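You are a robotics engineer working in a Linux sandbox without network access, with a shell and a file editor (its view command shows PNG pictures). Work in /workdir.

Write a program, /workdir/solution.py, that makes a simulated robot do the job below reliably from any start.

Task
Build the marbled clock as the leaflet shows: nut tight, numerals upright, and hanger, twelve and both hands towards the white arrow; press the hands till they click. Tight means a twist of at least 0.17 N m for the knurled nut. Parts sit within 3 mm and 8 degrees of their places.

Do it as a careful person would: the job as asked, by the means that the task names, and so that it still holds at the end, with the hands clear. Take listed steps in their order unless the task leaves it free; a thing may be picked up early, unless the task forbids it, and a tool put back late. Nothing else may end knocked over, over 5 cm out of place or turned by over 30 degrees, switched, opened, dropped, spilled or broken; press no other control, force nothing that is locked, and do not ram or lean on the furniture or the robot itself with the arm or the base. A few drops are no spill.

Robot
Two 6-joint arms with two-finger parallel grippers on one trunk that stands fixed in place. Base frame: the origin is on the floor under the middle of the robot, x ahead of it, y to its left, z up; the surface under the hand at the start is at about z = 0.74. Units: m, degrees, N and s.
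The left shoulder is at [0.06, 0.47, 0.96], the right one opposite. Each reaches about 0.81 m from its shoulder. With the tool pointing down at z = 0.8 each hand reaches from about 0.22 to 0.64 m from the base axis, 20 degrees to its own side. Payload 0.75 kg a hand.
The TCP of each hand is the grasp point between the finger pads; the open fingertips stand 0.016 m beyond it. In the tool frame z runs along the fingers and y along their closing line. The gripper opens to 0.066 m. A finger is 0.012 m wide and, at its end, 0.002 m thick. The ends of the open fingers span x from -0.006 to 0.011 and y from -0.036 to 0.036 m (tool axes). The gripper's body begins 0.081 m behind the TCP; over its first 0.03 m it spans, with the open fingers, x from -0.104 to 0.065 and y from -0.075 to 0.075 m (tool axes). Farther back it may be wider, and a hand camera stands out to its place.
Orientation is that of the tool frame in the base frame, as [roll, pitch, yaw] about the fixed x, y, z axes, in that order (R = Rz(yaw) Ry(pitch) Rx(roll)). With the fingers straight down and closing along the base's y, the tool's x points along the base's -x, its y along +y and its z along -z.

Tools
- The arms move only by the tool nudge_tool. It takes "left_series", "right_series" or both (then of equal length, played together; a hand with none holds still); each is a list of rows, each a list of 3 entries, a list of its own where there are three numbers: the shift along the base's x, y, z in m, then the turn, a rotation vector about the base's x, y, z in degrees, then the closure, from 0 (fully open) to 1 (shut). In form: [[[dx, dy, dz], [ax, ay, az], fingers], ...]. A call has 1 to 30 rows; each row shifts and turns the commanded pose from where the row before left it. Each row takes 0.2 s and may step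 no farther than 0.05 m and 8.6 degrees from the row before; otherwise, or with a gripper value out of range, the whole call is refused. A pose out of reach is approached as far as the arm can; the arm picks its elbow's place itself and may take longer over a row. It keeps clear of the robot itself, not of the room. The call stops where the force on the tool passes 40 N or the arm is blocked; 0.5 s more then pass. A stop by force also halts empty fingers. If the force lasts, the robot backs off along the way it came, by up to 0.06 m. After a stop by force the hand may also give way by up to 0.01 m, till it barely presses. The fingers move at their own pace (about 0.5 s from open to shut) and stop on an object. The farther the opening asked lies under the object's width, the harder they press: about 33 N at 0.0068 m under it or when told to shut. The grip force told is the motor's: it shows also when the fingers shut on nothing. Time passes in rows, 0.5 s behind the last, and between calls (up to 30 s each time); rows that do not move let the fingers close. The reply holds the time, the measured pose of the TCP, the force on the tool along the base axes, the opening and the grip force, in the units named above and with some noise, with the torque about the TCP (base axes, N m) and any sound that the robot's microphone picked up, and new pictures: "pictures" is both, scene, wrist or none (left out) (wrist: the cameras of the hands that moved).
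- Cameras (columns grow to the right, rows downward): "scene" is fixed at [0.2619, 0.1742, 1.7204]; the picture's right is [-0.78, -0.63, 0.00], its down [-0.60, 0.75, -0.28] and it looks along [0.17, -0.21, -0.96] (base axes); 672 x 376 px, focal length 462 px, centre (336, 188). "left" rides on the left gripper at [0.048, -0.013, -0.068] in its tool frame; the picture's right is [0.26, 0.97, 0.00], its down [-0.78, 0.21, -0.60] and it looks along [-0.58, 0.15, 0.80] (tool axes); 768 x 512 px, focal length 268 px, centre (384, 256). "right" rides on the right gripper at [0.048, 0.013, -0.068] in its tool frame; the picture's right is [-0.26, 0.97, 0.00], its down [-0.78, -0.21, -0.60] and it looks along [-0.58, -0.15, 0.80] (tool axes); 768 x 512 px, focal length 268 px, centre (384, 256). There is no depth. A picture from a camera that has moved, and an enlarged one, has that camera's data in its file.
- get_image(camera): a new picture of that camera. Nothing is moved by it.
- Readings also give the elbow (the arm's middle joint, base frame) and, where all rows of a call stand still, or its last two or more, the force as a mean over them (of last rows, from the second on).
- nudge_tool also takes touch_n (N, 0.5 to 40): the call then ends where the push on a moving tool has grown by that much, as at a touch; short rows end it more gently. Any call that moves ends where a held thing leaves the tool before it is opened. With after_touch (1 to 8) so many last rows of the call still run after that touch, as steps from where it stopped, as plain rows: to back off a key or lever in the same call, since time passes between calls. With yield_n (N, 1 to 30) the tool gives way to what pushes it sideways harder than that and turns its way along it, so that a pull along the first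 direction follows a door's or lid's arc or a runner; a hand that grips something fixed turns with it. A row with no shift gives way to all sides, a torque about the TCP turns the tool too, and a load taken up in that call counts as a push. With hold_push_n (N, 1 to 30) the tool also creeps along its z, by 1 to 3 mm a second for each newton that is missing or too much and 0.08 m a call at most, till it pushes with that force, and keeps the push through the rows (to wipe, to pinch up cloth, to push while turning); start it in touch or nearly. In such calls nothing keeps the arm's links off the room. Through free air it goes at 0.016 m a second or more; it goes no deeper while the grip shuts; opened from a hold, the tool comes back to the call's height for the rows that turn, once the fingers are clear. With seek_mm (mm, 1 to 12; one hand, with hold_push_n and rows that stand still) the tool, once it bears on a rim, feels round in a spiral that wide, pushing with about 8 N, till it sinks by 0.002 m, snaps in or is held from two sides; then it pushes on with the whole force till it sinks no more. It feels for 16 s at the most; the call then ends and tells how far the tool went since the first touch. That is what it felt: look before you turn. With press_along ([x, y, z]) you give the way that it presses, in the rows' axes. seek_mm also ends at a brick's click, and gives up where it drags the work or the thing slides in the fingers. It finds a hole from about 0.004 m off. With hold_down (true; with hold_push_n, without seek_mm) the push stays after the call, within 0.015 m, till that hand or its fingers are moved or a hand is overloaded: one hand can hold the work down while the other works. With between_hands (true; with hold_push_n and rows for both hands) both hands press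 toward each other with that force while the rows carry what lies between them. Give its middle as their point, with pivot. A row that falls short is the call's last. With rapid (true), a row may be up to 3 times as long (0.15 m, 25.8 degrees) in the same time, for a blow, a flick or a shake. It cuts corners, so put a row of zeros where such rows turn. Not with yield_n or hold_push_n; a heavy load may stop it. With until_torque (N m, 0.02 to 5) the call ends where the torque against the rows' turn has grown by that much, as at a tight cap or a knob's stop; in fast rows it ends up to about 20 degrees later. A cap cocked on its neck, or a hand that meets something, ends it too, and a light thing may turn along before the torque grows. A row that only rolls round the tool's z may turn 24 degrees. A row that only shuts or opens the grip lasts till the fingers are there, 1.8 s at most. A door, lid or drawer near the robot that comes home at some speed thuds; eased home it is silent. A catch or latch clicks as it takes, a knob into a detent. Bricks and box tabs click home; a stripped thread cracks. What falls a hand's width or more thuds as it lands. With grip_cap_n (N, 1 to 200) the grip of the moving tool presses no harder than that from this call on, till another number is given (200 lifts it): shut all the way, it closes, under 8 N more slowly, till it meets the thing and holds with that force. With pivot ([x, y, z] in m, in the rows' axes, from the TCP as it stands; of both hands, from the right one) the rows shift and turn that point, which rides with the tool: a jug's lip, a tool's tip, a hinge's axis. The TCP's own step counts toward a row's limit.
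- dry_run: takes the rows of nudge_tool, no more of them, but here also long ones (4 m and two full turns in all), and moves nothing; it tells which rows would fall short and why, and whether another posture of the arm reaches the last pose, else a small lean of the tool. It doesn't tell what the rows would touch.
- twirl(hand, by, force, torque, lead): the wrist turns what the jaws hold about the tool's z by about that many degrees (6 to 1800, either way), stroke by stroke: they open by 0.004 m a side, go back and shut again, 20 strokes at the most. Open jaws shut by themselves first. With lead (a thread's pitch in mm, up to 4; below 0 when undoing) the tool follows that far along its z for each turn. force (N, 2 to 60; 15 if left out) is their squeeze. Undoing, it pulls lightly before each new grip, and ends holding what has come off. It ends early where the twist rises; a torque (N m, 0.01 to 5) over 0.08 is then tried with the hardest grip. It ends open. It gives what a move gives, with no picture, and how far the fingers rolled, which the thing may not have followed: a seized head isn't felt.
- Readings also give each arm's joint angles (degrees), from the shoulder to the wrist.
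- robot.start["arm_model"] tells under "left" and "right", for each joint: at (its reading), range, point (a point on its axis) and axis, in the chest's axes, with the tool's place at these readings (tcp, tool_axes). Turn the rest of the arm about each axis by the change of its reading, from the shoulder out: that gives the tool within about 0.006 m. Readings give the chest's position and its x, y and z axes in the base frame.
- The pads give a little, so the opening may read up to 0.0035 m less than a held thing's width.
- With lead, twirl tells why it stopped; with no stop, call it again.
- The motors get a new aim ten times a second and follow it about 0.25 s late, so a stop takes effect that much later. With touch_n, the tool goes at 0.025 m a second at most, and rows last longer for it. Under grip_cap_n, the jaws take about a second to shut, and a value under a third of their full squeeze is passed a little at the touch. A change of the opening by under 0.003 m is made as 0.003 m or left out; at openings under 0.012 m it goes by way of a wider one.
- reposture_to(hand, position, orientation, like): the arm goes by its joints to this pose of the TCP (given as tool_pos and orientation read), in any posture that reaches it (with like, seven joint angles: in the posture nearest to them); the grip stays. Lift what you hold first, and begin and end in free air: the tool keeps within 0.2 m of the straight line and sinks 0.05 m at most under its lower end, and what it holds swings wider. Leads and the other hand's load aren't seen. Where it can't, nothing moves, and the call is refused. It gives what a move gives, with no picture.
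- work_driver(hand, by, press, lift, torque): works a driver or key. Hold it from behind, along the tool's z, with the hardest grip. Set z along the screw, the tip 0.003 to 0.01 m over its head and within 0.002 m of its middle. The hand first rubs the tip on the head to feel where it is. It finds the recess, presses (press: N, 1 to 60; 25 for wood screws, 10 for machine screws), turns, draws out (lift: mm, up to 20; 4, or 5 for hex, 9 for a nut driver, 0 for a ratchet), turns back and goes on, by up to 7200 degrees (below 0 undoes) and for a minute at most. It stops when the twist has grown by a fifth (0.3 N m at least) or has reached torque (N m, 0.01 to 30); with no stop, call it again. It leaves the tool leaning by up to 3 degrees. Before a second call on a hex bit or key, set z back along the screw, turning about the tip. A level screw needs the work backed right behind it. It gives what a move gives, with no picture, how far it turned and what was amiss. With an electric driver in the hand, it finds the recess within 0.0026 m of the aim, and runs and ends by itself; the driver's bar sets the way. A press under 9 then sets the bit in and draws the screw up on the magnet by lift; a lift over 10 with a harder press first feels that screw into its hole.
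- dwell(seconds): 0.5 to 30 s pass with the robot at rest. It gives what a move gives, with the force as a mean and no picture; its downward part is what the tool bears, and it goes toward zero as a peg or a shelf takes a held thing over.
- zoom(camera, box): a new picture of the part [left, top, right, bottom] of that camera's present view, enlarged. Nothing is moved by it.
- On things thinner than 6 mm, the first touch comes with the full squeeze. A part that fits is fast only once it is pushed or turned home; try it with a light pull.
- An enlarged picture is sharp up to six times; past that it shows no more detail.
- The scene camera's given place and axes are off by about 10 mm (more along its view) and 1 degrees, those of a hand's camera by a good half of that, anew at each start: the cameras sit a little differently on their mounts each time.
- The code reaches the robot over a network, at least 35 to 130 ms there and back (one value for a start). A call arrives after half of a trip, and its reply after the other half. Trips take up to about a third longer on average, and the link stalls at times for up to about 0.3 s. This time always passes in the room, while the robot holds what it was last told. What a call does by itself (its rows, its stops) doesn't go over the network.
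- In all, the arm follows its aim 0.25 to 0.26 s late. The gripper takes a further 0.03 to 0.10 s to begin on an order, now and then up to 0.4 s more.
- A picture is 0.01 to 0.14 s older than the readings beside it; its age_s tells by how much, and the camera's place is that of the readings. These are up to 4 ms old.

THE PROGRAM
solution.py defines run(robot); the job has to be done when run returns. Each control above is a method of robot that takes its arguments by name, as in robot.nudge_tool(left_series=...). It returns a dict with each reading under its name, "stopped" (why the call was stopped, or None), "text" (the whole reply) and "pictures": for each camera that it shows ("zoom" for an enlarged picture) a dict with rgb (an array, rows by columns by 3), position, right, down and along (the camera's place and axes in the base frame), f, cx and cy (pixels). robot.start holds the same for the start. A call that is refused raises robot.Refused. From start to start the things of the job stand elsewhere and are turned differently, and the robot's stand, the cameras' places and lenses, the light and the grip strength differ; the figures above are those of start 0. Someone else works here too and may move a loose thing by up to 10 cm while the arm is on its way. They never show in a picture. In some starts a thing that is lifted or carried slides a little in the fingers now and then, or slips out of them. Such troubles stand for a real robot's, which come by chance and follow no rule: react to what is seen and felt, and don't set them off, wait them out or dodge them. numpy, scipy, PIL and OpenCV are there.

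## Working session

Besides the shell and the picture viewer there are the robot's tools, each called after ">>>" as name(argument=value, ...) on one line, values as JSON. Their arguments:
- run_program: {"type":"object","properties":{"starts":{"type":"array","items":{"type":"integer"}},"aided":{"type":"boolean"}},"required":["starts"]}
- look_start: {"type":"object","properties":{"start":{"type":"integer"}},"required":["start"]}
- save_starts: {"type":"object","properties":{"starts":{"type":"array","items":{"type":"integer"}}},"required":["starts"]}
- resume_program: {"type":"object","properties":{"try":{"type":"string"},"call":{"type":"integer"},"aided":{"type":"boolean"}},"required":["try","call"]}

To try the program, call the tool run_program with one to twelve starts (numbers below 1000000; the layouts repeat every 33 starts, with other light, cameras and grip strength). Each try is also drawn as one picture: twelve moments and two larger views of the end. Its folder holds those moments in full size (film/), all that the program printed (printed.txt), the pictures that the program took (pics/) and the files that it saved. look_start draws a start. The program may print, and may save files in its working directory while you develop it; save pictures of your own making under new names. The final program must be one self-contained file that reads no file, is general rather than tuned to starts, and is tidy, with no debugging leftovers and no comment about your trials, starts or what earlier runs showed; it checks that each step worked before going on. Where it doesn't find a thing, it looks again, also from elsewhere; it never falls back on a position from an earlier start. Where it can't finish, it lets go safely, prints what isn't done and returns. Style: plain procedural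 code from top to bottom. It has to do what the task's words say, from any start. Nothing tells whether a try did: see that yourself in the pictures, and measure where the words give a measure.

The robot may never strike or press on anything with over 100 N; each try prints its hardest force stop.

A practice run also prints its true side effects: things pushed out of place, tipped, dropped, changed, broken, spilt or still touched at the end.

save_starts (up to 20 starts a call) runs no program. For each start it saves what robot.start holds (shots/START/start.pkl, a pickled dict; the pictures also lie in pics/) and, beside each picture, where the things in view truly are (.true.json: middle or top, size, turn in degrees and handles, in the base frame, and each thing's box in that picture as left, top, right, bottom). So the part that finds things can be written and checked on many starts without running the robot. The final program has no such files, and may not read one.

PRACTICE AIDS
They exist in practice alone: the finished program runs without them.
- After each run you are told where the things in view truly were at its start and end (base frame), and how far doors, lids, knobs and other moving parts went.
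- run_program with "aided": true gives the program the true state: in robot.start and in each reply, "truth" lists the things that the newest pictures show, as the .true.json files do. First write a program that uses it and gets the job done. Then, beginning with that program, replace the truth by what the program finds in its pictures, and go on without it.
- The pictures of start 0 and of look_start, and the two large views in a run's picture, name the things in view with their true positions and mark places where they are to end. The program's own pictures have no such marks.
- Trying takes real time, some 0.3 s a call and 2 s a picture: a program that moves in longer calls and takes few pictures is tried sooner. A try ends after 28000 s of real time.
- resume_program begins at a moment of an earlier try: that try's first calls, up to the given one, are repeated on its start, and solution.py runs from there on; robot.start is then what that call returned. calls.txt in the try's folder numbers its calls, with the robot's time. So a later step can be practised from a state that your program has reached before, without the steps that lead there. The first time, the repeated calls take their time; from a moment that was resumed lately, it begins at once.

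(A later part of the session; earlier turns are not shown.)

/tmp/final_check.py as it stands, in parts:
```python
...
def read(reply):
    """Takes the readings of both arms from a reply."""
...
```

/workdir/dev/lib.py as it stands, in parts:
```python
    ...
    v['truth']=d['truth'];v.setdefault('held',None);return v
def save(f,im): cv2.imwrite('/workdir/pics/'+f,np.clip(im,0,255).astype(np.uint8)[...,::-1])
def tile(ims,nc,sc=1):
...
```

>>> run_program(starts=[1000,1001,1002,1003,1004,1005,1006,1007,1008,1009,1010,1011], aided=false)

```text
start 1000: the program ran to its end; ended at 1450 s after 1049 calls; force stops 0; side effects: none; picture: runs/052_start1000/film.png
truly, at the start (base frame, m): clock hanger middle [0.505, -0.135, 0.761], turned -90.0 degrees; rubber washer middle [0.505, -0.2, 0.761], turned 90.0 degrees; marbled clock face middle [0.4, 0.205, 0.786], turned -65.0 degrees; numeral twelve peg middle [0.327, -0.274, 0.76], turned 44.0 degrees; numeral three peg middle [0.457, 0.006, 0.76], turned -19.0 degrees; numeral six peg middle [0.557, -0.283, 0.76], turned -56.0 degrees; numeral nine peg middle [0.287, -0.085, 0.76], turned 29.0 degrees; knurled nut middle [0.494, -0.054, 0.756], turned -100.0 degrees; hour hand middle [0.545, -0.038, 0.756], turned 179.0 degrees; minute hand middle [0.366, -0.091, 0.757], turned -106.0 degrees; clock movement middle [0.4, 0.0, 0.78], turned -90.0 degrees; green lesson board middle [0.4, 0.0, 0.761], turned -90.0 degrees; thick pin middle [0.365, 0.386, 0.774], turned 90.0 degrees; thick pin middle [0.324, 0.385, 0.774], turned 90.0 degrees; thin pin middle [0.286, 0.385, 0.774], turned 90.0 degrees; thin pin middle [0.366, 0.425, 0.774], turned 90.0 degrees
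truly, at the end (base frame, m): marbled clock face middle [0.401, 0.001, 0.778], turned -88.0 degrees; numeral twelve peg middle [0.463, 0.003, 0.783], turned -88.0 degrees; numeral three peg middle [0.403, -0.061, 0.783], turned -88.0 degrees; numeral six peg middle [0.339, -0.001, 0.783], turned -88.0 degrees; numeral nine peg middle [0.399, 0.063, 0.783], turned -88.0 degrees; knurled nut middle [0.401, 0.001, 0.786], turned 175.0 degrees; hour hand middle [0.413, 0.001, 0.797], turned -90.0 degrees; minute hand middle [0.422, 0.001, 0.808], turned -90.0 degrees; thin pin middle [0.405, 0.426, 0.774], turned 90.0 degrees; thin pin middle [0.366, 0.425, 0.774], turned 90.0 degrees; thick pin middle [0.365, 0.386, 0.774], turned 90.0 degrees; folded paint shirt middle [0.38, -0.435, 0.771], turned -89.0 degrees; guide peg middle [0.324, 0.425, 0.765], turned 90.0 degrees; thick pin middle [0.285, 0.424, 0.774], turned 90.0 degrees; thick pin middle [0.324, 0.385, 0.774], turned 90.0 degrees; thin pin middle [0.286, 0.385, 0.774], turned 90.0 degrees
The clock is built.

start 1001: the program ran to its end; ended at 1169 s after 891 calls; force stops 0; side effects: none; picture: runs/052_start1001/film.png
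truly, at the start (base frame, m): clock hanger middle [0.505, -0.135, 0.761], turned -90.0 degrees; rubber washer middle [0.505, -0.2, 0.761], turned 90.0 degrees; marbled clock face middle [0.4, 0.205, 0.786], turned -65.0 degrees; numeral twelve peg middle [0.274, -0.021, 0.76], turned -101.0 degrees; numeral three peg middle [0.46, -0.277, 0.762], turned 87.0 degrees; numeral six peg middle [0.276, -0.172, 0.76], turned -176.0 degrees; numeral nine peg middle [0.419, -0.081, 0.76], turned 34.0 degrees; knurled nut middle [0.515, 0.013, 0.756], turned 160.0 degrees; hour hand middle [0.321, -0.284, 0.756], turned 109.0 degrees; minute hand middle [0.325, -0.086, 0.757], turned 45.0 degrees; clock movement middle [0.4, 0.0, 0.78], turned -90.0 degrees; green lesson board middle [0.4, 0.0, 0.761], turned -90.0 degrees; folded paint shirt middle [0.38, -0.435, 0.771], turned -89.0 degrees; folded paint shirt middle [0.39, -0.43, 0.75], turned -91.0 degrees; thin pin middle [0.286, 0.385, 0.774], turned 90.0 degrees; thick pin middle [0.324, 0.386, 0.774], turned 90.0 degrees
truly, at the end (base frame, m): marbled clock face middle [0.4, -0.002, 0.778], turned -90.0 degrees; numeral twelve peg middle [0.462, -0.001, 0.783], turned -90.0 degrees; numeral three peg middle [0.4, -0.063, 0.783], turned -89.0 degrees; numeral six peg middle [0.338, -0.001, 0.783], turned -90.0 degrees; numeral nine peg middle [0.4, 0.06, 0.783], turned -90.0 degrees; knurled nut middle [0.4, -0.001, 0.786], turned 142.0 degrees; hour hand middle [0.412, -0.001, 0.797], turned -91.0 degrees; minute hand middle [0.421, -0.001, 0.808], turned -90.0 degrees; thin pin middle [0.405, 0.426, 0.774], turned 90.0 degrees; thick pin middle [0.365, 0.386, 0.774], turned 90.0 degrees; folded paint shirt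 middle [0.38, -0.435, 0.771], turned -89.0 degrees; thick pin middle [0.285, 0.424, 0.774], turned 90.0 degrees; thick pin middle [0.324, 0.386, 0.774], turned 90.0 degrees; thin pin middle [0.286, 0.385, 0.774], turned 90.0 degrees; folded paint shirt middle [0.39, -0.43, 0.75], turned -91.0 degrees; pin block middle [0.345, 0.405, 0.753], turned -90.0 degrees
The clock is built.

start 1002: the program ran to its end; ended at 1376 s after 1007 calls; force stops 0; side effects: none; picture: runs/052_start1002/film.png
truly, at the start (base frame, m): clock hanger middle [0.555, -0.135, 0.761], turned -90.0 degrees; rubber washer middle [0.555, -0.2, 0.761], turned 90.0 degrees; marbled clock face middle [0.45, 0.205, 0.786], turned -65.0 degrees; numeral twelve peg middle [0.607, -0.205, 0.76], turned -166.0 degrees; numeral three peg middle [0.431, -0.236, 0.76], turned -59.0 degrees; numeral six peg middle [0.351, -0.062, 0.76], turned -76.0 degrees; numeral nine peg middle [0.315, 0.062, 0.76], turned -50.0 degrees; knurled nut middle [0.507, -0.282, 0.756], turned 81.0 degrees; hour hand middle [0.338, 0.136, 0.756], turned 113.0 degrees; minute hand middle [0.36, -0.219, 0.757], turned 102.0 degrees; clock movement middle [0.45, 0.0, 0.78], turned -90.0 degrees; green lesson board middle [0.45, 0.0, 0.761], turned -90.0 degrees; thin pin middle [0.336, 0.385, 0.774], turned 90.0 degrees; thick pin middle [0.374, 0.385, 0.774], turned 90.0 degrees; folded paint shirt middle [0.43, -0.435, 0.771], turned -89.0 degrees; thick pin middle [0.415, 0.386, 0.774], turned 90.0 degrees
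truly, at the end (base frame, m): marbled clock face middle [0.45, 0.0, 0.778], turned -88.0 degrees; numeral twelve peg middle [0.512, 0.001, 0.783], turned -88.0 degrees; numeral three peg middle [0.452, -0.062, 0.783], turned -88.0 degrees; numeral six peg middle [0.388, -0.002, 0.783], turned -90.0 degrees; numeral nine peg middle [0.449, 0.061, 0.783], turned -88.0 degrees; knurled nut middle [0.45, 0.0, 0.786], turned -169.0 degrees; hour hand middle [0.462, 0.0, 0.797], turned -89.0 degrees; minute hand middle [0.471, -0.001, 0.808], turned -91.0 degrees; thin pin middle [0.416, 0.425, 0.774], turned 90.0 degrees; thin pin middle [0.455, 0.426, 0.774], turned 90.0 degrees; thick pin middle [0.335, 0.424, 0.774], turned 90.0 degrees; guide peg middle [0.374, 0.425, 0.765], turned 90.0 degrees; folded paint shirt middle [0.43, -0.435, 0.771], turned -89.0 degrees; thin pin middle [0.336, 0.385, 0.774], turned 90.0 degrees; thick pin middle [0.374, 0.385, 0.774], turned 90.0 degrees; thick pin middle [0.415, 0.386, 0.774], turned 90.0 degrees
The clock is built.

start 1003: the program ran to its end; ended at 1385 s after 1027 calls; force stops 0; side effects: none; picture: runs/052_start1003/film.png
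truly, at the start (base frame, m): clock hanger middle [0.505, -0.085, 0.761], turned -90.0 degrees; rubber washer middle [0.505, -0.15, 0.761], turned 90.0 degrees; marbled clock face middle [0.4, 0.255, 0.786], turned -65.0 degrees; numeral twelve peg middle [0.608, -0.221, 0.748], turned -150.0 degrees; numeral three peg middle [0.294, 0.077, 0.76], turned -19.0 degrees; numeral six peg middle [0.517, 0.021, 0.76], turned -52.0 degrees; numeral nine peg middle [0.424, 0.126, 0.76], turned 89.0 degrees; knurled nut middle [0.504, 0.084, 0.756], turned -84.0 degrees; hour hand middle [0.327, 0.011, 0.756], turned -174.0 degrees; minute hand middle [0.337, -0.106, 0.757], turned -167.0 degrees; clock movement middle [0.4, 0.05, 0.78], turned -90.0 degrees; thick pin middle [0.365, 0.436, 0.774], turned 90.0 degrees; thick pin middle [0.324, 0.435, 0.774], turned 90.0 degrees; green lesson board middle [0.4, 0.05, 0.761], turned -90.0 degrees; thin pin middle [0.286, 0.435, 0.774], turned 90.0 degrees; thin pin middle [0.366, 0.475, 0.774], turned 90.0 degrees
truly, at the end (base frame, m): marbled clock face middle [0.4, 0.049, 0.778], turned -90.0 degrees; numeral twelve peg middle [0.462, 0.048, 0.783], turned -90.0 degrees; numeral three peg middle [0.4, -0.013, 0.783], turned -90.0 degrees; numeral six peg middle [0.338, 0.049, 0.783], turned -91.0 degrees; numeral nine peg middle [0.401, 0.11, 0.783], turned -90.0 degrees; knurled nut middle [0.4, 0.049, 0.786], turned -18.0 degrees; hour hand middle [0.412, 0.049, 0.797], turned -90.0 degrees; minute hand middle [0.421, 0.049, 0.808], turned -89.0 degrees; thin pin middle [0.405, 0.476, 0.774], turned 90.0 degrees; thin pin middle [0.366, 0.475, 0.774], turned 90.0 degrees; thick pin middle [0.365, 0.436, 0.774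], turned 90.0 degrees; thick pin middle [0.324, 0.435, 0.774], turned 90.0 degrees; guide peg middle [0.324, 0.475, 0.765], turned 90.0 degrees; thick pin middle [0.285, 0.474, 0.774], turned 90.0 degrees; thin pin middle [0.286, 0.435, 0.774], turned 90.0 degrees; pin block middle [0.345, 0.455, 0.753], turned -90.0 degrees
The clock is built.

start 1004: the program ran to its end; ended at 1472 s after 1097 calls; force stops 2, the hardest at 42 N; side effects: none; picture: runs/052_start1004/film.png
truly, at the start (base frame, m): clock hanger middle [0.555, -0.085, 0.761], turned -90.0 degrees; rubber washer middle [0.555, -0.15, 0.761], turned 90.0 degrees; marbled clock face middle [0.45, 0.255, 0.786], turned -65.0 degrees; numeral twelve peg middle [0.444, -0.006, 0.76], turned -127.0 degrees; numeral three peg middle [0.422, -0.103, 0.76], turned -174.0 degrees; numeral six peg middle [0.302, -0.006, 0.76], turned -37.0 degrees; numeral nine peg middle [0.504, -0.19, 0.76], turned 176.0 degrees; knurled nut middle [0.626, -0.1, 0.744], turned -109.0 degrees; hour hand middle [0.394, -0.178, 0.756], turned -130.0 degrees; minute hand middle [0.317, 0.08, 0.757], turned 90.0 degrees; clock movement middle [0.45, 0.05, 0.78], turned -90.0 degrees; green lesson board middle [0.45, 0.05, 0.761], turned -90.0 degrees; folded paint shirt middle [0.43, -0.385, 0.771], turned -89.0 degrees; folded paint shirt middle [0.44, -0.381, 0.75], turned -91.0 degrees; thin pin middle [0.336, 0.435, 0.774], turned 90.0 degrees; thick pin middle [0.374, 0.435, 0.774], turned 90.0 degrees
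truly, at the end (base frame, m): marbled clock face middle [0.45, 0.05, 0.778], turned -91.0 degrees; numeral twelve peg middle [0.512, 0.049, 0.783], turned -91.0 degrees; numeral three peg middle [0.448, -0.012, 0.783], turned -92.0 degrees; numeral six peg middle [0.388, 0.052, 0.783], turned -91.0 degrees; numeral nine peg middle [0.451, 0.112, 0.783], turned -91.0 degrees; knurled nut middle [0.45, 0.05, 0.786], turned -88.0 degrees; hour hand middle [0.462, 0.05, 0.797], turned -91.0 degrees; minute hand middle [0.471, 0.05, 0.808], turned -90.0 degrees; thin pin middle [0.455, 0.476, 0.774], turned 90.0 degrees; thin pin middle [0.336, 0.435, 0.774], turned 90.0 degrees; thick pin middle [0.374, 0.435, 0.774], turned 90.0 degrees; thick pin middle [0.415, 0.436, 0.774], turned 90.0 degrees; pin block middle [0.395, 0.455, 0.753], turned -90.0 degrees; folded paint shirt middle [0.43, -0.385, 0.771], turned -89.0 degrees; folded paint shirt middle [0.44, -0.381, 0.75], turned -91.0 degrees; clamp knob middle [0.535, 0.455, 0.749], turned 90.0 degrees
The clock is built.

start 1005: the program ran to its end; ended at 1390 s after 1045 calls; force stops 0; side effects: none; picture: runs/052_start1005/film.png
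truly, at the start (base frame, m): clock hanger middle [0.505, -0.135, 0.761], turned -90.0 degrees; rubber washer middle [0.505, -0.2, 0.761], turned 90.0 degrees; marbled clock face middle [0.4, 0.205, 0.786], turned -65.0 degrees; numeral twelve peg middle [0.478, -0.049, 0.76], turned 10.0 degrees; numeral three peg middle [0.427, 0.077, 0.76], turned -142.0 degrees; numeral six peg middle [0.452, -0.215, 0.76], turned -6.0 degrees; numeral nine peg middle [0.523, 0.019, 0.76], turned 29.0 degrees; knurled nut middle [0.323, -0.012, 0.756], turned -169.0 degrees; hour hand middle [0.538, 0.109, 0.756], turned -75.0 degrees; minute hand middle [0.386, -0.246, 0.757], turned 180.0 degrees; clock movement middle [0.4, 0.0, 0.78], turned -90.0 degrees; thick pin middle [0.365, 0.386, 0.774], turned 90.0 degrees; thick pin middle [0.324, 0.386, 0.774], turned 90.0 degrees; thin pin middle [0.286, 0.385, 0.774], turned 90.0 degrees; green lesson board middle [0.4, 0.0, 0.761], turned -90.0 degrees; thin pin middle [0.366, 0.425, 0.774], turned 90.0 degrees
truly, at the end (base frame, m): marbled clock face middle [0.399, 0.0, 0.778], turned -90.0 degrees; numeral twelve peg middle [0.461, 0.0, 0.783], turned -90.0 degrees; numeral three peg middle [0.399, -0.062, 0.783], turned -90.0 degrees; numeral six peg middle [0.338, 0.0, 0.783], turned -90.0 degrees; numeral nine peg middle [0.4, 0.061, 0.783], turned -90.0 degrees; knurled nut middle [0.399, 0.0, 0.786], turned 166.0 degrees; hour hand middle [0.411, 0.0, 0.797], turned -90.0 degrees; minute hand middle [0.42, 0.0, 0.808], turned -90.0 degrees; thin pin middle [0.405, 0.426, 0.774], turned 90.0 degrees; folded paint shirt middle [0.38, -0.435, 0.771], turned -89.0 degrees; thick pin middle [0.365, 0.386, 0.774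], turned 90.0 degrees; thick pin middle [0.285, 0.424, 0.774], turned 90.0 degrees; thick pin middle [0.324, 0.386, 0.774], turned 90.0 degrees; thin pin middle [0.286, 0.385, 0.774], turned 90.0 degrees; folded paint shirt middle [0.39, -0.43, 0.75], turned -91.0 degrees; pin block middle [0.345, 0.405, 0.753], turned -90.0 degrees
The clock is built.

start 1006: the program ran to its end; ended at 1433 s after 1059 calls; force stops 0; side effects: none; picture: runs/052_start1006/film.png
truly, at the start (base frame, m): clock hanger middle [0.505, -0.035, 0.761], turned -90.0 degrees; rubber washer middle [0.505, -0.1, 0.761], turned 90.0 degrees; marbled clock face middle [0.4, 0.305, 0.786], turned -65.0 degrees; numeral twelve peg middle [0.301, 0.082, 0.76], turned -5.0 degrees; numeral three peg middle [0.285, -0.125, 0.76], turned -47.0 degrees; numeral six peg middle [0.277, 0.014, 0.76], turned 133.0 degrees; numeral nine peg middle [0.569, -0.086, 0.748], turned -114.0 degrees; knurled nut middle [0.345, 0.012, 0.756], turned 160.0 degrees; hour hand middle [0.48, 0.197, 0.756], turned -38.0 degrees; minute hand middle [0.525, 0.103, 0.757], turned -126.0 degrees; folded paint shirt middle [0.38, -0.335, 0.771], turned -89.0 degrees; folded paint shirt middle [0.39, -0.331, 0.75], turned -91.0 degrees; clock movement middle [0.4, 0.1, 0.78], turned -90.0 degrees; green lesson board middle [0.4, 0.1, 0.761], turned -90.0 degrees; leaflet middle [0.696, 0.062, 0.873], turned -88.0 degrees; shirt basket middle [0.69, -0.355, 0.782], turned 180.0 degrees
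truly, at the end (base frame, m): marbled clock face middle [0.4, 0.1, 0.778], turned -91.0 degrees; numeral twelve peg middle [0.462, 0.099, 0.783], turned -91.0 degrees; numeral three peg middle [0.4, 0.038, 0.783], turned -89.0 degrees; numeral six peg middle [0.339, 0.1, 0.783], turned -92.0 degrees; numeral nine peg middle [0.401, 0.161, 0.783], turned -91.0 degrees; knurled nut middle [0.4, 0.1, 0.786], turned 50.0 degrees; hour hand middle [0.412, 0.1, 0.797], turned -91.0 degrees; minute hand middle [0.421, 0.1, 0.808], turned -89.0 degrees; thin pin middle [0.366, 0.525, 0.774], turned 90.0 degrees; thin pin middle [0.405, 0.526, 0.774], turned 90.0 degrees; thick pin middle [0.365, 0.486, 0.774], turned 90.0 degrees; thick pin middle [0.324, 0.485, 0.774], turned 90.0 degrees; thin pin middle [0.286, 0.485, 0.774], turned 90.0 degrees; thick pin middle [0.285, 0.524, 0.774], turned 90.0 degrees; guide peg middle [0.324, 0.525, 0.765], turned 90.0 degrees; pin block middle [0.345, 0.505, 0.753], turned -90.0 degrees
The clock is built.

start 1007: the program ran to its end; ended at 1263 s after 928 calls; force stops 0; side effects: none; picture: runs/052_start1007/film.png
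truly, at the start (base frame, m): clock hanger middle [0.555, -0.085, 0.761], turned -90.0 degrees; rubber washer middle [0.555, -0.15, 0.761], turned 90.0 degrees; marbled clock face middle [0.45, 0.255, 0.786], turned -65.0 degrees; numeral twelve peg middle [0.355, -0.137, 0.76], turned 152.0 degrees; numeral three peg middle [0.385, 0.091, 0.76], turned -157.0 degrees; numeral six peg middle [0.624, -0.057, 0.748], turned -149.0 degrees; numeral nine peg middle [0.432, -0.192, 0.76], turned 132.0 degrees; knurled nut middle [0.606, -0.004, 0.756], turned 85.0 degrees; hour hand middle [0.385, 0.161, 0.756], turned 35.0 degrees; minute hand middle [0.364, 0.016, 0.757], turned 143.0 degrees; clock movement middle [0.45, 0.05, 0.78], turned -90.0 degrees; green lesson board middle [0.45, 0.05, 0.761], turned -90.0 degrees; thin pin middle [0.336, 0.435, 0.774], turned 90.0 degrees; thick pin middle [0.374, 0.436, 0.774], turned 90.0 degrees; thick pin middle [0.415, 0.436, 0.774], turned 90.0 degrees; thick pin middle [0.335, 0.474, 0.774], turned 90.0 degrees
truly, at the end (base frame, m): marbled clock face middle [0.45, 0.049, 0.778], turned -90.0 degrees; numeral twelve peg middle [0.512, 0.049, 0.783], turned -90.0 degrees; numeral three peg middle [0.45, -0.012, 0.783], turned -90.0 degrees; numeral six peg middle [0.389, 0.05, 0.783], turned -90.0 degrees; numeral nine peg middle [0.451, 0.112, 0.783], turned -91.0 degrees; knurled nut middle [0.45, 0.05, 0.786], turned 127.0 degrees; hour hand middle [0.462, 0.05, 0.797], turned -90.0 degrees; minute hand middle [0.471, 0.05, 0.808], turned -90.0 degrees; thin pin middle [0.455, 0.476, 0.774], turned 90.0 degrees; thick pin middle [0.335, 0.474, 0.774], turned 90.0 degrees; thin pin middle [0.336, 0.435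, 0.774], turned 90.0 degrees; thick pin middle [0.374, 0.436, 0.774], turned 90.0 degrees; thick pin middle [0.415, 0.436, 0.774], turned 90.0 degrees; pin block middle [0.395, 0.455, 0.753], turned -90.0 degrees; folded paint shirt middle [0.43, -0.385, 0.771], turned -89.0 degrees; folded paint shirt middle [0.44, -0.38, 0.75], turned -91.0 degrees
The clock is built.

start 1008: the program ran to its end; ended at 1201 s after 878 calls; force stops 0; side effects: none; picture: runs/052_start1008/film.png
truly, at the start (base frame, m): clock hanger middle [0.555, -0.085, 0.761], turned -90.0 degrees; rubber washer middle [0.555, -0.15, 0.761], turned 90.0 degrees; marbled clock face middle [0.45, 0.255, 0.786], turned -65.0 degrees; numeral twelve peg middle [0.446, -0.019, 0.76], turned -28.0 degrees; numeral three peg middle [0.299, 0.066, 0.76], turned -69.0 degrees; numeral six peg middle [0.514, -0.225, 0.76], turned -76.0 degrees; numeral nine peg middle [0.349, 0.154, 0.76], turned 139.0 degrees; knurled nut middle [0.386, -0.152, 0.756], turned 12.0 degrees; hour hand middle [0.373, 0.076, 0.756], turned -31.0 degrees; minute hand middle [0.382, -0.085, 0.757], turned -146.0 degrees; clock movement middle [0.45, 0.05, 0.78], turned -90.0 degrees; green lesson board middle [0.45, 0.05, 0.761], turned -90.0 degrees; thin pin middle [0.336, 0.435, 0.774], turned 90.0 degrees; thick pin middle [0.374, 0.435, 0.774], turned 90.0 degrees; thick pin middle [0.415, 0.436, 0.774], turned 90.0 degrees; thick pin middle [0.335, 0.474, 0.774], turned 90.0 degrees
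truly, at the end (base frame, m): marbled clock face middle [0.45, 0.051, 0.778], turned -88.0 degrees; numeral twelve peg middle [0.512, 0.053, 0.783], turned -88.0 degrees; numeral three peg middle [0.452, -0.011, 0.783], turned -88.0 degrees; numeral six peg middle [0.388, 0.048, 0.783], turned -87.0 degrees; numeral nine peg middle [0.448, 0.112, 0.783], turned -88.0 degrees; knurled nut middle [0.45, 0.05, 0.786], turned 53.0 degrees; hour hand middle [0.462, 0.051, 0.797], turned -89.0 degrees; minute hand middle [0.471, 0.051, 0.808], turned -88.0 degrees; thin pin middle [0.455, 0.476, 0.774], turned 90.0 degrees; thick pin middle [0.335, 0.474, 0.774], turned 90.0 degrees; thin pin middle [0.336, 0.435, 0.774], turned 90.0 degrees; thick pin middle [0.374, 0.435, 0.774], turned 90.0 degrees; thick pin middle [0.415, 0.436, 0.774], turned 90.0 degrees; pin block middle [0.395, 0.455, 0.753], turned -90.0 degrees; folded paint shirt middle [0.43, -0.385, 0.771], turned -89.0 degrees; folded paint shirt middle [0.44, -0.381, 0.75], turned -91.0 degrees
The clock is built.

start 1009: the program ran to its end; ended at 1266 s after 955 calls; force stops 1, the hardest at 40 N; side effects: none; picture: runs/052_start1009/film.png
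truly, at the start (base frame, m): clock hanger middle [0.505, -0.135, 0.761], turned -90.0 degrees; rubber washer middle [0.505, -0.2, 0.761], turned 90.0 degrees; marbled clock face middle [0.4, 0.205, 0.786], turned -65.0 degrees; numeral twelve peg middle [0.507, -0.044, 0.76], turned -86.0 degrees; numeral three peg middle [0.268, -0.165, 0.76], turned 118.0 degrees; numeral six peg middle [0.334, -0.242, 0.76], turned 134.0 degrees; numeral nine peg middle [0.474, -0.284, 0.76], turned -54.0 degrees; knurled nut middle [0.365, -0.075, 0.756], turned -179.0 degrees; hour hand middle [0.313, 0.161, 0.756], turned 6.0 degrees; minute hand middle [0.287, 0.089, 0.757], turned -108.0 degrees; clock movement middle [0.4, 0.0, 0.78], turned -90.0 degrees; folded paint shirt middle [0.38, -0.435, 0.771], turned -89.0 degrees; green lesson board middle [0.4, 0.0, 0.761], turned -90.0 degrees; folded paint shirt middle [0.39, -0.43, 0.75], turned -91.0 degrees; thin pin middle [0.286, 0.385, 0.774], turned 90.0 degrees; thick pin middle [0.324, 0.386, 0.774], turned 90.0 degrees
truly, at the end (base frame, m): marbled clock face middle [0.399, 0.001, 0.778], turned -90.0 degrees; numeral twelve peg middle [0.461, 0.001, 0.783], turned -90.0 degrees; numeral three peg middle [0.399, -0.061, 0.783], turned -90.0 degrees; numeral six peg middle [0.337, 0.001, 0.783], turned -90.0 degrees; numeral nine peg middle [0.399, 0.062, 0.783], turned -90.0 degrees; knurled nut middle [0.399, 0.001, 0.786], turned 177.0 degrees; hour hand middle [0.411, 0.001, 0.797], turned -89.0 degrees; minute hand middle [0.42, 0.001, 0.808], turned -90.0 degrees; thin pin middle [0.405, 0.426, 0.774], turned 90.0 degrees; folded paint shirt middle [0.38, -0.435, 0.771], turned -89.0 degrees; thick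 pin middle [0.365, 0.386, 0.774], turned 90.0 degrees; thick pin middle [0.324, 0.386, 0.774], turned 90.0 degrees; thin pin middle [0.286, 0.385, 0.774], turned 90.0 degrees; folded paint shirt middle [0.39, -0.43, 0.75], turned -91.0 degrees; pin block middle [0.345, 0.405, 0.753], turned -90.0 degrees; comb bar middle [0.475, 0.68, 0.826], turned -90.0 degrees
The clock is built.

start 1010: the program ran to its end; ended at 1253 s after 906 calls; force stops 0; side effects: none; picture: runs/052_start1010/film.png
truly, at the start (base frame, m): clock hanger middle [0.555, -0.185, 0.761], turned -90.0 degrees; rubber washer middle [0.555, -0.25, 0.761], turned 90.0 degrees; marbled clock face middle [0.45, 0.155, 0.786], turned -65.0 degrees; numeral twelve peg middle [0.291, -0.131, 0.76], turned 179.0 degrees; numeral three peg middle [0.422, -0.307, 0.76], turned -117.0 degrees; numeral six peg middle [0.261, -0.187, 0.751], turned 158.0 degrees; numeral nine peg middle [0.337, -0.021, 0.76], turned -159.0 degrees; knurled nut middle [0.373, -0.184, 0.756], turned -127.0 degrees; hour hand middle [0.638, -0.147, 0.744], turned 160.0 degrees; minute hand middle [0.312, -0.251, 0.757], turned 117.0 degrees; clock movement middle [0.45, -0.05, 0.78], turned -90.0 degrees; green lesson board middle [0.45, -0.05, 0.761], turned -90.0 degrees; thin pin middle [0.336, 0.335, 0.774], turned 90.0 degrees; thick pin middle [0.374, 0.336, 0.774], turned 90.0 degrees; thick pin middle [0.415, 0.336, 0.774], turned 90.0 degrees; folded paint shirt middle [0.43, -0.485, 0.771], turned -89.0 degrees
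truly, at the end (base frame, m): marbled clock face middle [0.45, -0.05, 0.778], turned -91.0 degrees; numeral twelve peg middle [0.512, -0.05, 0.783], turned -91.0 degrees; numeral three peg middle [0.45, -0.111, 0.783], turned -90.0 degrees; numeral six peg middle [0.389, -0.049, 0.783], turned -91.0 degrees; numeral nine peg middle [0.451, 0.012, 0.783], turned -90.0 degrees; knurled nut middle [0.45, -0.05, 0.786], turned -112.0 degrees; hour hand middle [0.462, -0.05, 0.797], turned -91.0 degrees; minute hand middle [0.471, -0.05, 0.808], turned -92.0 degrees; folded paint shirt middle [0.43, -0.485, 0.771], turned -89.0 degrees; thin pin middle [0.455, 0.376, 0.774], turned 90.0 degrees; thick pin middle [0.335, 0.374, 0.774], turned 90.0 degrees; folded paint shirt middle [0.44, -0.48, 0.75], turned -91.0 degrees; thin pin middle [0.336, 0.335, 0.774], turned 90.0 degrees; thick pin middle [0.374, 0.336, 0.774], turned 90.0 degrees; thick pin middle [0.415, 0.336, 0.774], turned 90.0 degrees; comb handle middle [0.332, 0.63, 0.772], turned -90.0 degrees
The clock is built.

start 1011: the program ran to its end; ended at 1217 s after 944 calls; force stops 0; side effects: none; picture: runs/052_start1011/film.png
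truly, at the start (base frame, m): clock hanger middle [0.555, 0.015, 0.761], turned -90.0 degrees; rubber washer middle [0.555, -0.05, 0.761], turned 90.0 degrees; marbled clock face middle [0.45, 0.355, 0.786], turned -65.0 degrees; numeral twelve peg middle [0.36, -0.068, 0.76], turned 108.0 degrees; numeral three peg middle [0.36, 0.21, 0.76], turned -67.0 degrees; numeral six peg middle [0.319, 0.002, 0.76], turned 143.0 degrees; numeral nine peg middle [0.519, 0.266, 0.76], turned -95.0 degrees; knurled nut middle [0.556, 0.064, 0.756], turned -126.0 degrees; hour hand middle [0.417, -0.076, 0.756], turned -170.0 degrees; minute hand middle [0.333, 0.277, 0.757], turned 8.0 degrees; clock movement middle [0.45, 0.15, 0.78], turned -90.0 degrees; green lesson board middle [0.45, 0.15, 0.761], turned -90.0 degrees; folded paint shirt middle [0.43, -0.285, 0.771], turned -89.0 degrees; folded paint shirt middle [0.44, -0.281, 0.75], turned -91.0 degrees; thin pin middle [0.336, 0.535, 0.774], turned 90.0 degrees; thick pin middle [0.374, 0.535, 0.774], turned 90.0 degrees
truly, at the end (base frame, m): marbled clock face middle [0.45, 0.151, 0.778], turned -91.0 degrees; numeral twelve peg middle [0.512, 0.15, 0.783], turned -93.0 degrees; numeral three peg middle [0.449, 0.089, 0.783], turned -91.0 degrees; numeral six peg middle [0.389, 0.151, 0.783], turned -91.0 degrees; numeral nine peg middle [0.451, 0.212, 0.783], turned -90.0 degrees; knurled nut middle [0.45, 0.15, 0.786], turned -97.0 degrees; hour hand middle [0.462, 0.15, 0.797], turned -89.0 degrees; minute hand middle [0.471, 0.15, 0.808], turned -90.0 degrees; thin pin middle [0.336, 0.535, 0.774], turned 90.0 degrees; thick pin middle [0.374, 0.535, 0.774], turned 90.0 degrees; thick pin middle [0.415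, 0.536, 0.774], turned 90.0 degrees; thin pin middle [0.416, 0.575, 0.774], turned 90.0 degrees; thin pin middle [0.455, 0.576, 0.774], turned 90.0 degrees; pin block middle [0.395, 0.555, 0.753], turned -90.0 degrees; clamp knob middle [0.535, 0.555, 0.749], turned 90.0 degrees; folded paint shirt middle [0.43, -0.285, 0.771], turned -89.0 degrees
The clock is built.
```

```bash
cd /workdir && md5sum solution.py && ls runs/052_start1004 runs/052_start1004/film && head -c 600 runs/052_start1004/calls.txt && echo && cat runs/052_start1004/printed.txt && grep -n -i "stop\|heard" runs/052_start1004/calls.txt | cut -c1-240 | head -20; ls runs/052_start1004/pics | wc -l; df -h /workdir | tail -1
```

```text
e400fac0fe4b7872bfb355fa4a6a37ea  solution.py
runs/052_start1004:
calls.txt
film
film.png
pics
printed.txt
solution.py

runs/052_start1004/film:
00_0s.png
01_38s.png
02_100s.png
03_149s.png
04_245s.png
05_341s.png
06_527s.png
07_721s.png
08_888s.png
09_1042s.png
10_1288s.png
11_1472s.png
1 0.8 s nudge_tool
2 1.6 s reposture_to
3 5.7 s nudge_tool
4 6.5 s nudge_tool
5 7.3 s reposture_to
6 11.9 s nudge_tool
7 18.8 s nudge_tool
8 22.2 s nudge_tool
9 22.3 s get_image
10 24.7 s nudge_tool
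11 24.8 s get_image
12 31.7 s nudge_tool
13 38.3 s nudge_tool
14 41.3 s nudge_tool
15 41.5 s get_image
16 44.6 s nudge_tool
17 44.7 s get_image
18 51.4 s nudge_tool
19 56.4 s nudge_tool
20 56.5 s get_image
21 61.4 s nudge_tool
22 68.0 s nudge_tool
23 71.0 s nudge_tool
24 71.2 s get_image
25 73.8 s nudge_tool
26 73.9 s get_image
27 76.5 s nudge_tool
28 76.7 s get_image
29 83.6 s nudge_tool
30 90.2 s
The clock is built.
450
/dev/vda        252G   35G   48G  42% /
```

View /workdir/runs/052_start1004/film.png

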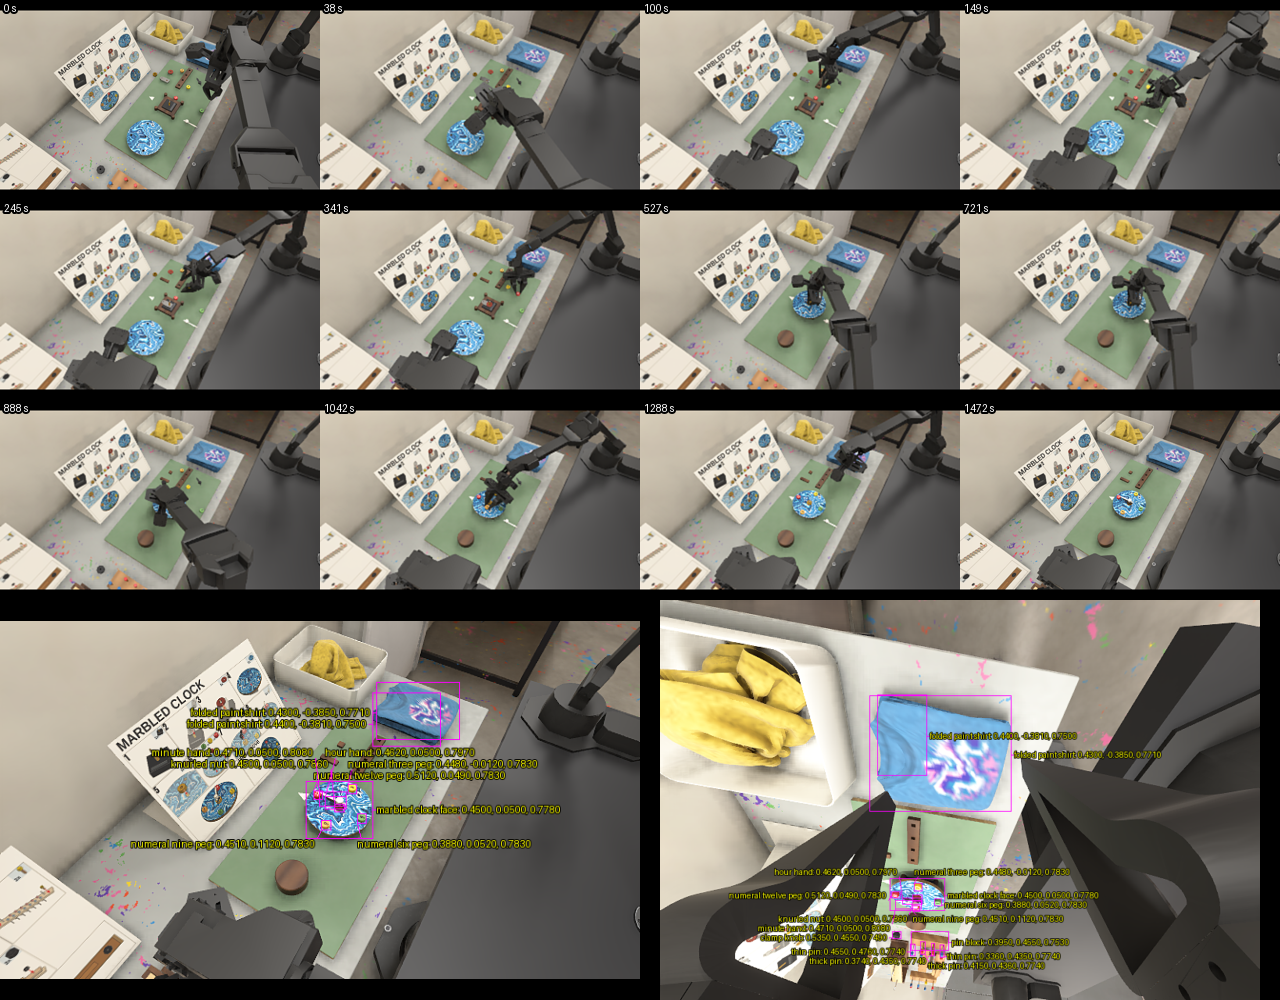

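```bash
cd /workdir && ls runs/052_start1004/pics | head -8; for s in 1000 1001 1002 1003 1004 1005 1006 1007 1008 1009 1010 1011; do echo -n "$s: "; grep reposture runs/052_start$s/calls.txt | awk '$1>5{printf "%s@%s ",$1,$2}'; echo; done
```

```text
000_left.json
000_left.png
000_right.json
000_right.png
000_scene.json
000_scene.png
012_left.json
012_left.png
1000: 857@1169.4 
1001: 
1002: 
1003: 
1004: 648@848.1 965@1281.2 
1005: 
1006: 
1007: 
1008: 
1009: 937@1219.8 
1010: 
1011: 121@205.5 304@429.9 
```

```bash
cd /workdir && cat > dev/near.py <<'EOF'
# near.py out ncols scale run:call:before:after ...   pictures of a final-build run about a call
import sys,glob,cv2,numpy as np,os
ims=[]
for spec in sys.argv[4:]:
    run,call,b,a=spec.split(':');call=int(call)
    F=sorted(glob.glob('/workdir/runs/%s/pics/*.png'%run),key=lambda f:int(os.path.basename(f).split('_')[0]))
    n=[int(os.path.basename(f).split('_')[0]) for f in F]
    k=sum(x<=call for x in n)
    for f in F[max(0,k-int(b)):k+int(a)]:
        im=cv2.resize(cv2.imread(f),(int(768*float(sys.argv[3])),int(512*float(sys.argv[3]))),interpolation=cv2.INTER_AREA)
        t=run.split('start')[1]+' '+os.path.basename(f)[:-4]
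        cv2.putText(im,t,(3,14),0,.45,(0,0,0),3,cv2.LINE_AA);cv2.putText(im,t,(3,14),0,.45,(0,255,255),1,cv2.LINE_AA);ims.append(im)
nc=int(sys.argv[2]);ims+=[0*ims[0]]*(-len(ims)%nc)
cv2.imwrite('/workdir/pics/'+sys.argv[1],np.vstack([np.hstack(ims[i:i+nc]) for i in range(0,len(ims),nc)]))
EOF
ls runs/052_start1004/pics/*.png | sed 's/.*\///' | sort -n | awk -F_ '$1>630 && $1<680 || $1>935 && $1<1000' | tr '\n' ' '; sed -n 635,652p runs/052_start1004/calls.txt | tr '\n' ';'; echo; sed -n 940,968p runs/052_start1004/calls.txt | tr '\n' ';'; echo;  sed -n 915,940p runs/052_start1009/calls.txt | tr '\n' ';'
python3 dev/near.py a.png 5 0.33 052_start1004:651:2:3 052_start1004:968:3:2 052_start1009:940:3:2 052_start1000:860:3:2
```

```text
642_left.png 678_left.png 942_zoom.png 954_right.png 960_right.png 961_zoom.png 976_zoom.png 988_right.png 993_right.png 994_zoom.png 635 834.9 s nudge_tool;636 835.9 s nudge_tool;637 836.9 s nudge_tool;638 837.7 s nudge_tool;639 839.0 s nudge_tool;640 839.8 s nudge_tool;641 840.6 s nudge_tool;642 841.4 s nudge_tool;643 842.4 s nudge_tool;644 843.4 s nudge_tool;645 844.3 s nudge_tool;646 845.7 s nudge_tool;647 847.3 s nudge_tool;648 848.1 s reposture_to;649 853.0 s nudge_tool;650 853.1 s get_image;651 853.6 s zoom;652 854.9 s nudge_tool;
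940 1257.5 s nudge_tool;941 1258.3 s nudge_tool;942 1259.6 s nudge_tool;943 1260.4 s nudge_tool;944 1261.6 s nudge_tool;945 1262.5 s nudge_tool;946 1263.3 s nudge_tool;947 1264.1 s nudge_tool;948 1264.9 s nudge_tool;949 1265.0 s zoom;950 1266.0 s nudge_tool;951 1266.8 s nudge_tool;952 1267.6 s nudge_tool;953 1268.4 s nudge_tool;954 1269.2 s nudge_tool;955 1270.1 s nudge_tool;956 1270.9 s nudge_tool;957 1272.2 s nudge_tool;958 1273.0 s nudge_tool;959 1274.8 s nudge_tool;960 1274.9 s get_image;961 1277.1 s nudge_tool;962 1277.9 s nudge_tool;963 1279.1 s nudge_tool;964 1280.3 s nudge_tool;965 1281.2 s reposture_to;966 1287.9 s nudge_tool;967 1290.8 s nudge_tool;968 1290.9 s get_image;
915 1202.2 s nudge_tool;916 1202.9 s nudge_tool;917 1203.2 s get_image;918 1203.5 s zoom;919 1204.9 s nudge_tool;920 1205.7 s nudge_tool;921 1206.5 s nudge_tool;922 1207.3 s nudge_tool;923 1208.1 s nudge_tool;924 1208.8 s nudge_tool;925 1210.2 s nudge_tool;926 1210.9 s nudge_tool;927 1211.0 s zoom;928 1211.9 s nudge_tool;929 1212.7 s nudge_tool;930 1213.5 s nudge_tool;931 1214.3 s nudge_tool;932 1215.0 s nudge_tool;933 1216.0 s nudge_tool;934 1217.0 s nudge_tool;935 1218.2 s nudge_tool;936 1219.0 s nudge_tool;937 1219.8 s reposture_to;938 1223.4 s nudge_tool;939 1223.5 s get_image;940 1223.7 s zoom;
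```

View /workdir/pics/a.png

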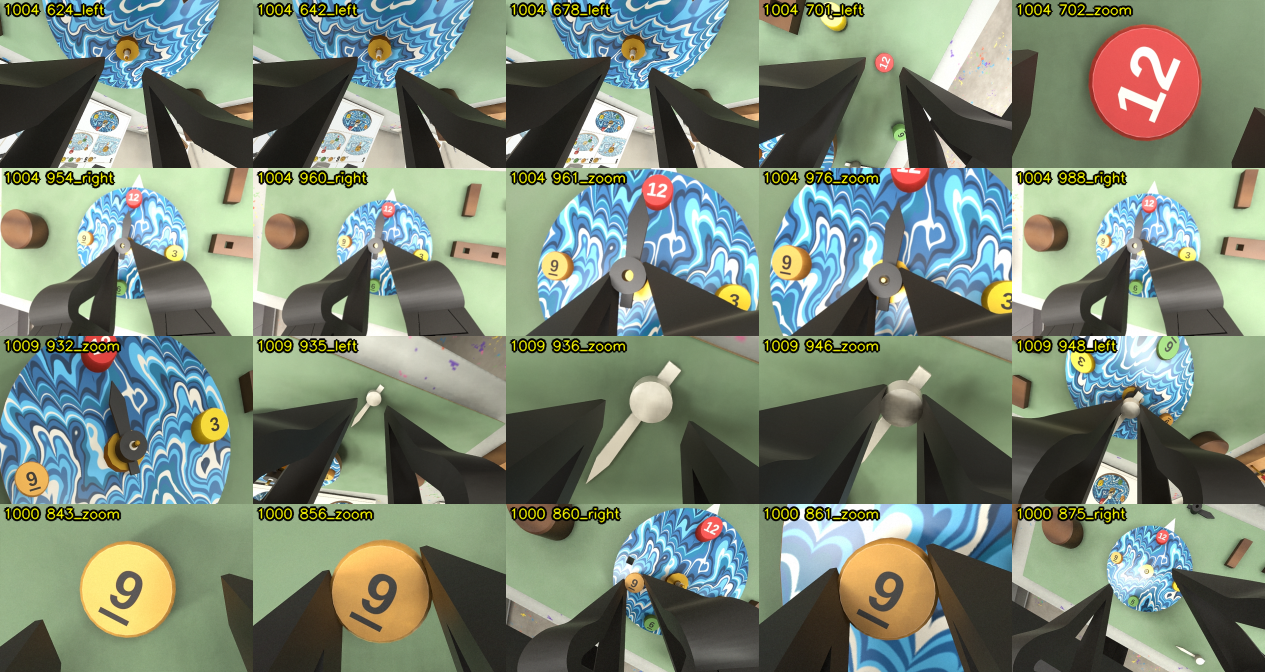

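```bash
cd /workdir && python3 - <<'EOF'
s=open('dev/near.py').read()
s=s.replace("""    n=[int(os.path.basename(f).split('_')[0]) for f in F]
    k=sum(x<=call for x in n)
""","""    F=[f for f in F if not os.path.basename(f).startswith('000')]
    n=[int(l.split()[0]) for l in open('/workdir/runs/%s/calls.txt'%run) if l.split()[-1] in('get_image','zoom')]
    assert len(n)==len(F),(len(n),len(F))
    k=sum(x<=call for x in n);name=dict(zip(F,n))
""").replace("os.path.basename(f)[:-4]","str(name[f])")
open('dev/near.py','w').write(s)
EOF
python3 dev/near.py a.png 5 0.33 052_start1004:648:2:3 052_start1004:965:4:6 052_start1009:937:3:2; sed -n 612,648p runs/052_start1004/calls.txt | awk '{printf "%s %s;",$2,substr($4,1,3)}'
```

```text
811.6 nud;812.6 nud;813.5 nud;814.4 nud;815.2 nud;816.2 nud;817.0 nud;817.9 nud;818.7 nud;819.5 nud;820.3 nud;821.1 nud;822.7 nud;823.7 nud;825.8 nud;827.5 nud;827.6 get;829.5 nud;830.3 nud;831.1 nud;832.0 nud;833.0 nud;834.0 nud;834.9 nud;835.9 nud;836.9 nud;837.7 nud;839.0 nud;839.8 nud;840.6 nud;841.4 nud;842.4 nud;843.4 nud;844.3 nud;845.7 nud;847.3 nud;848.1 rep;
```

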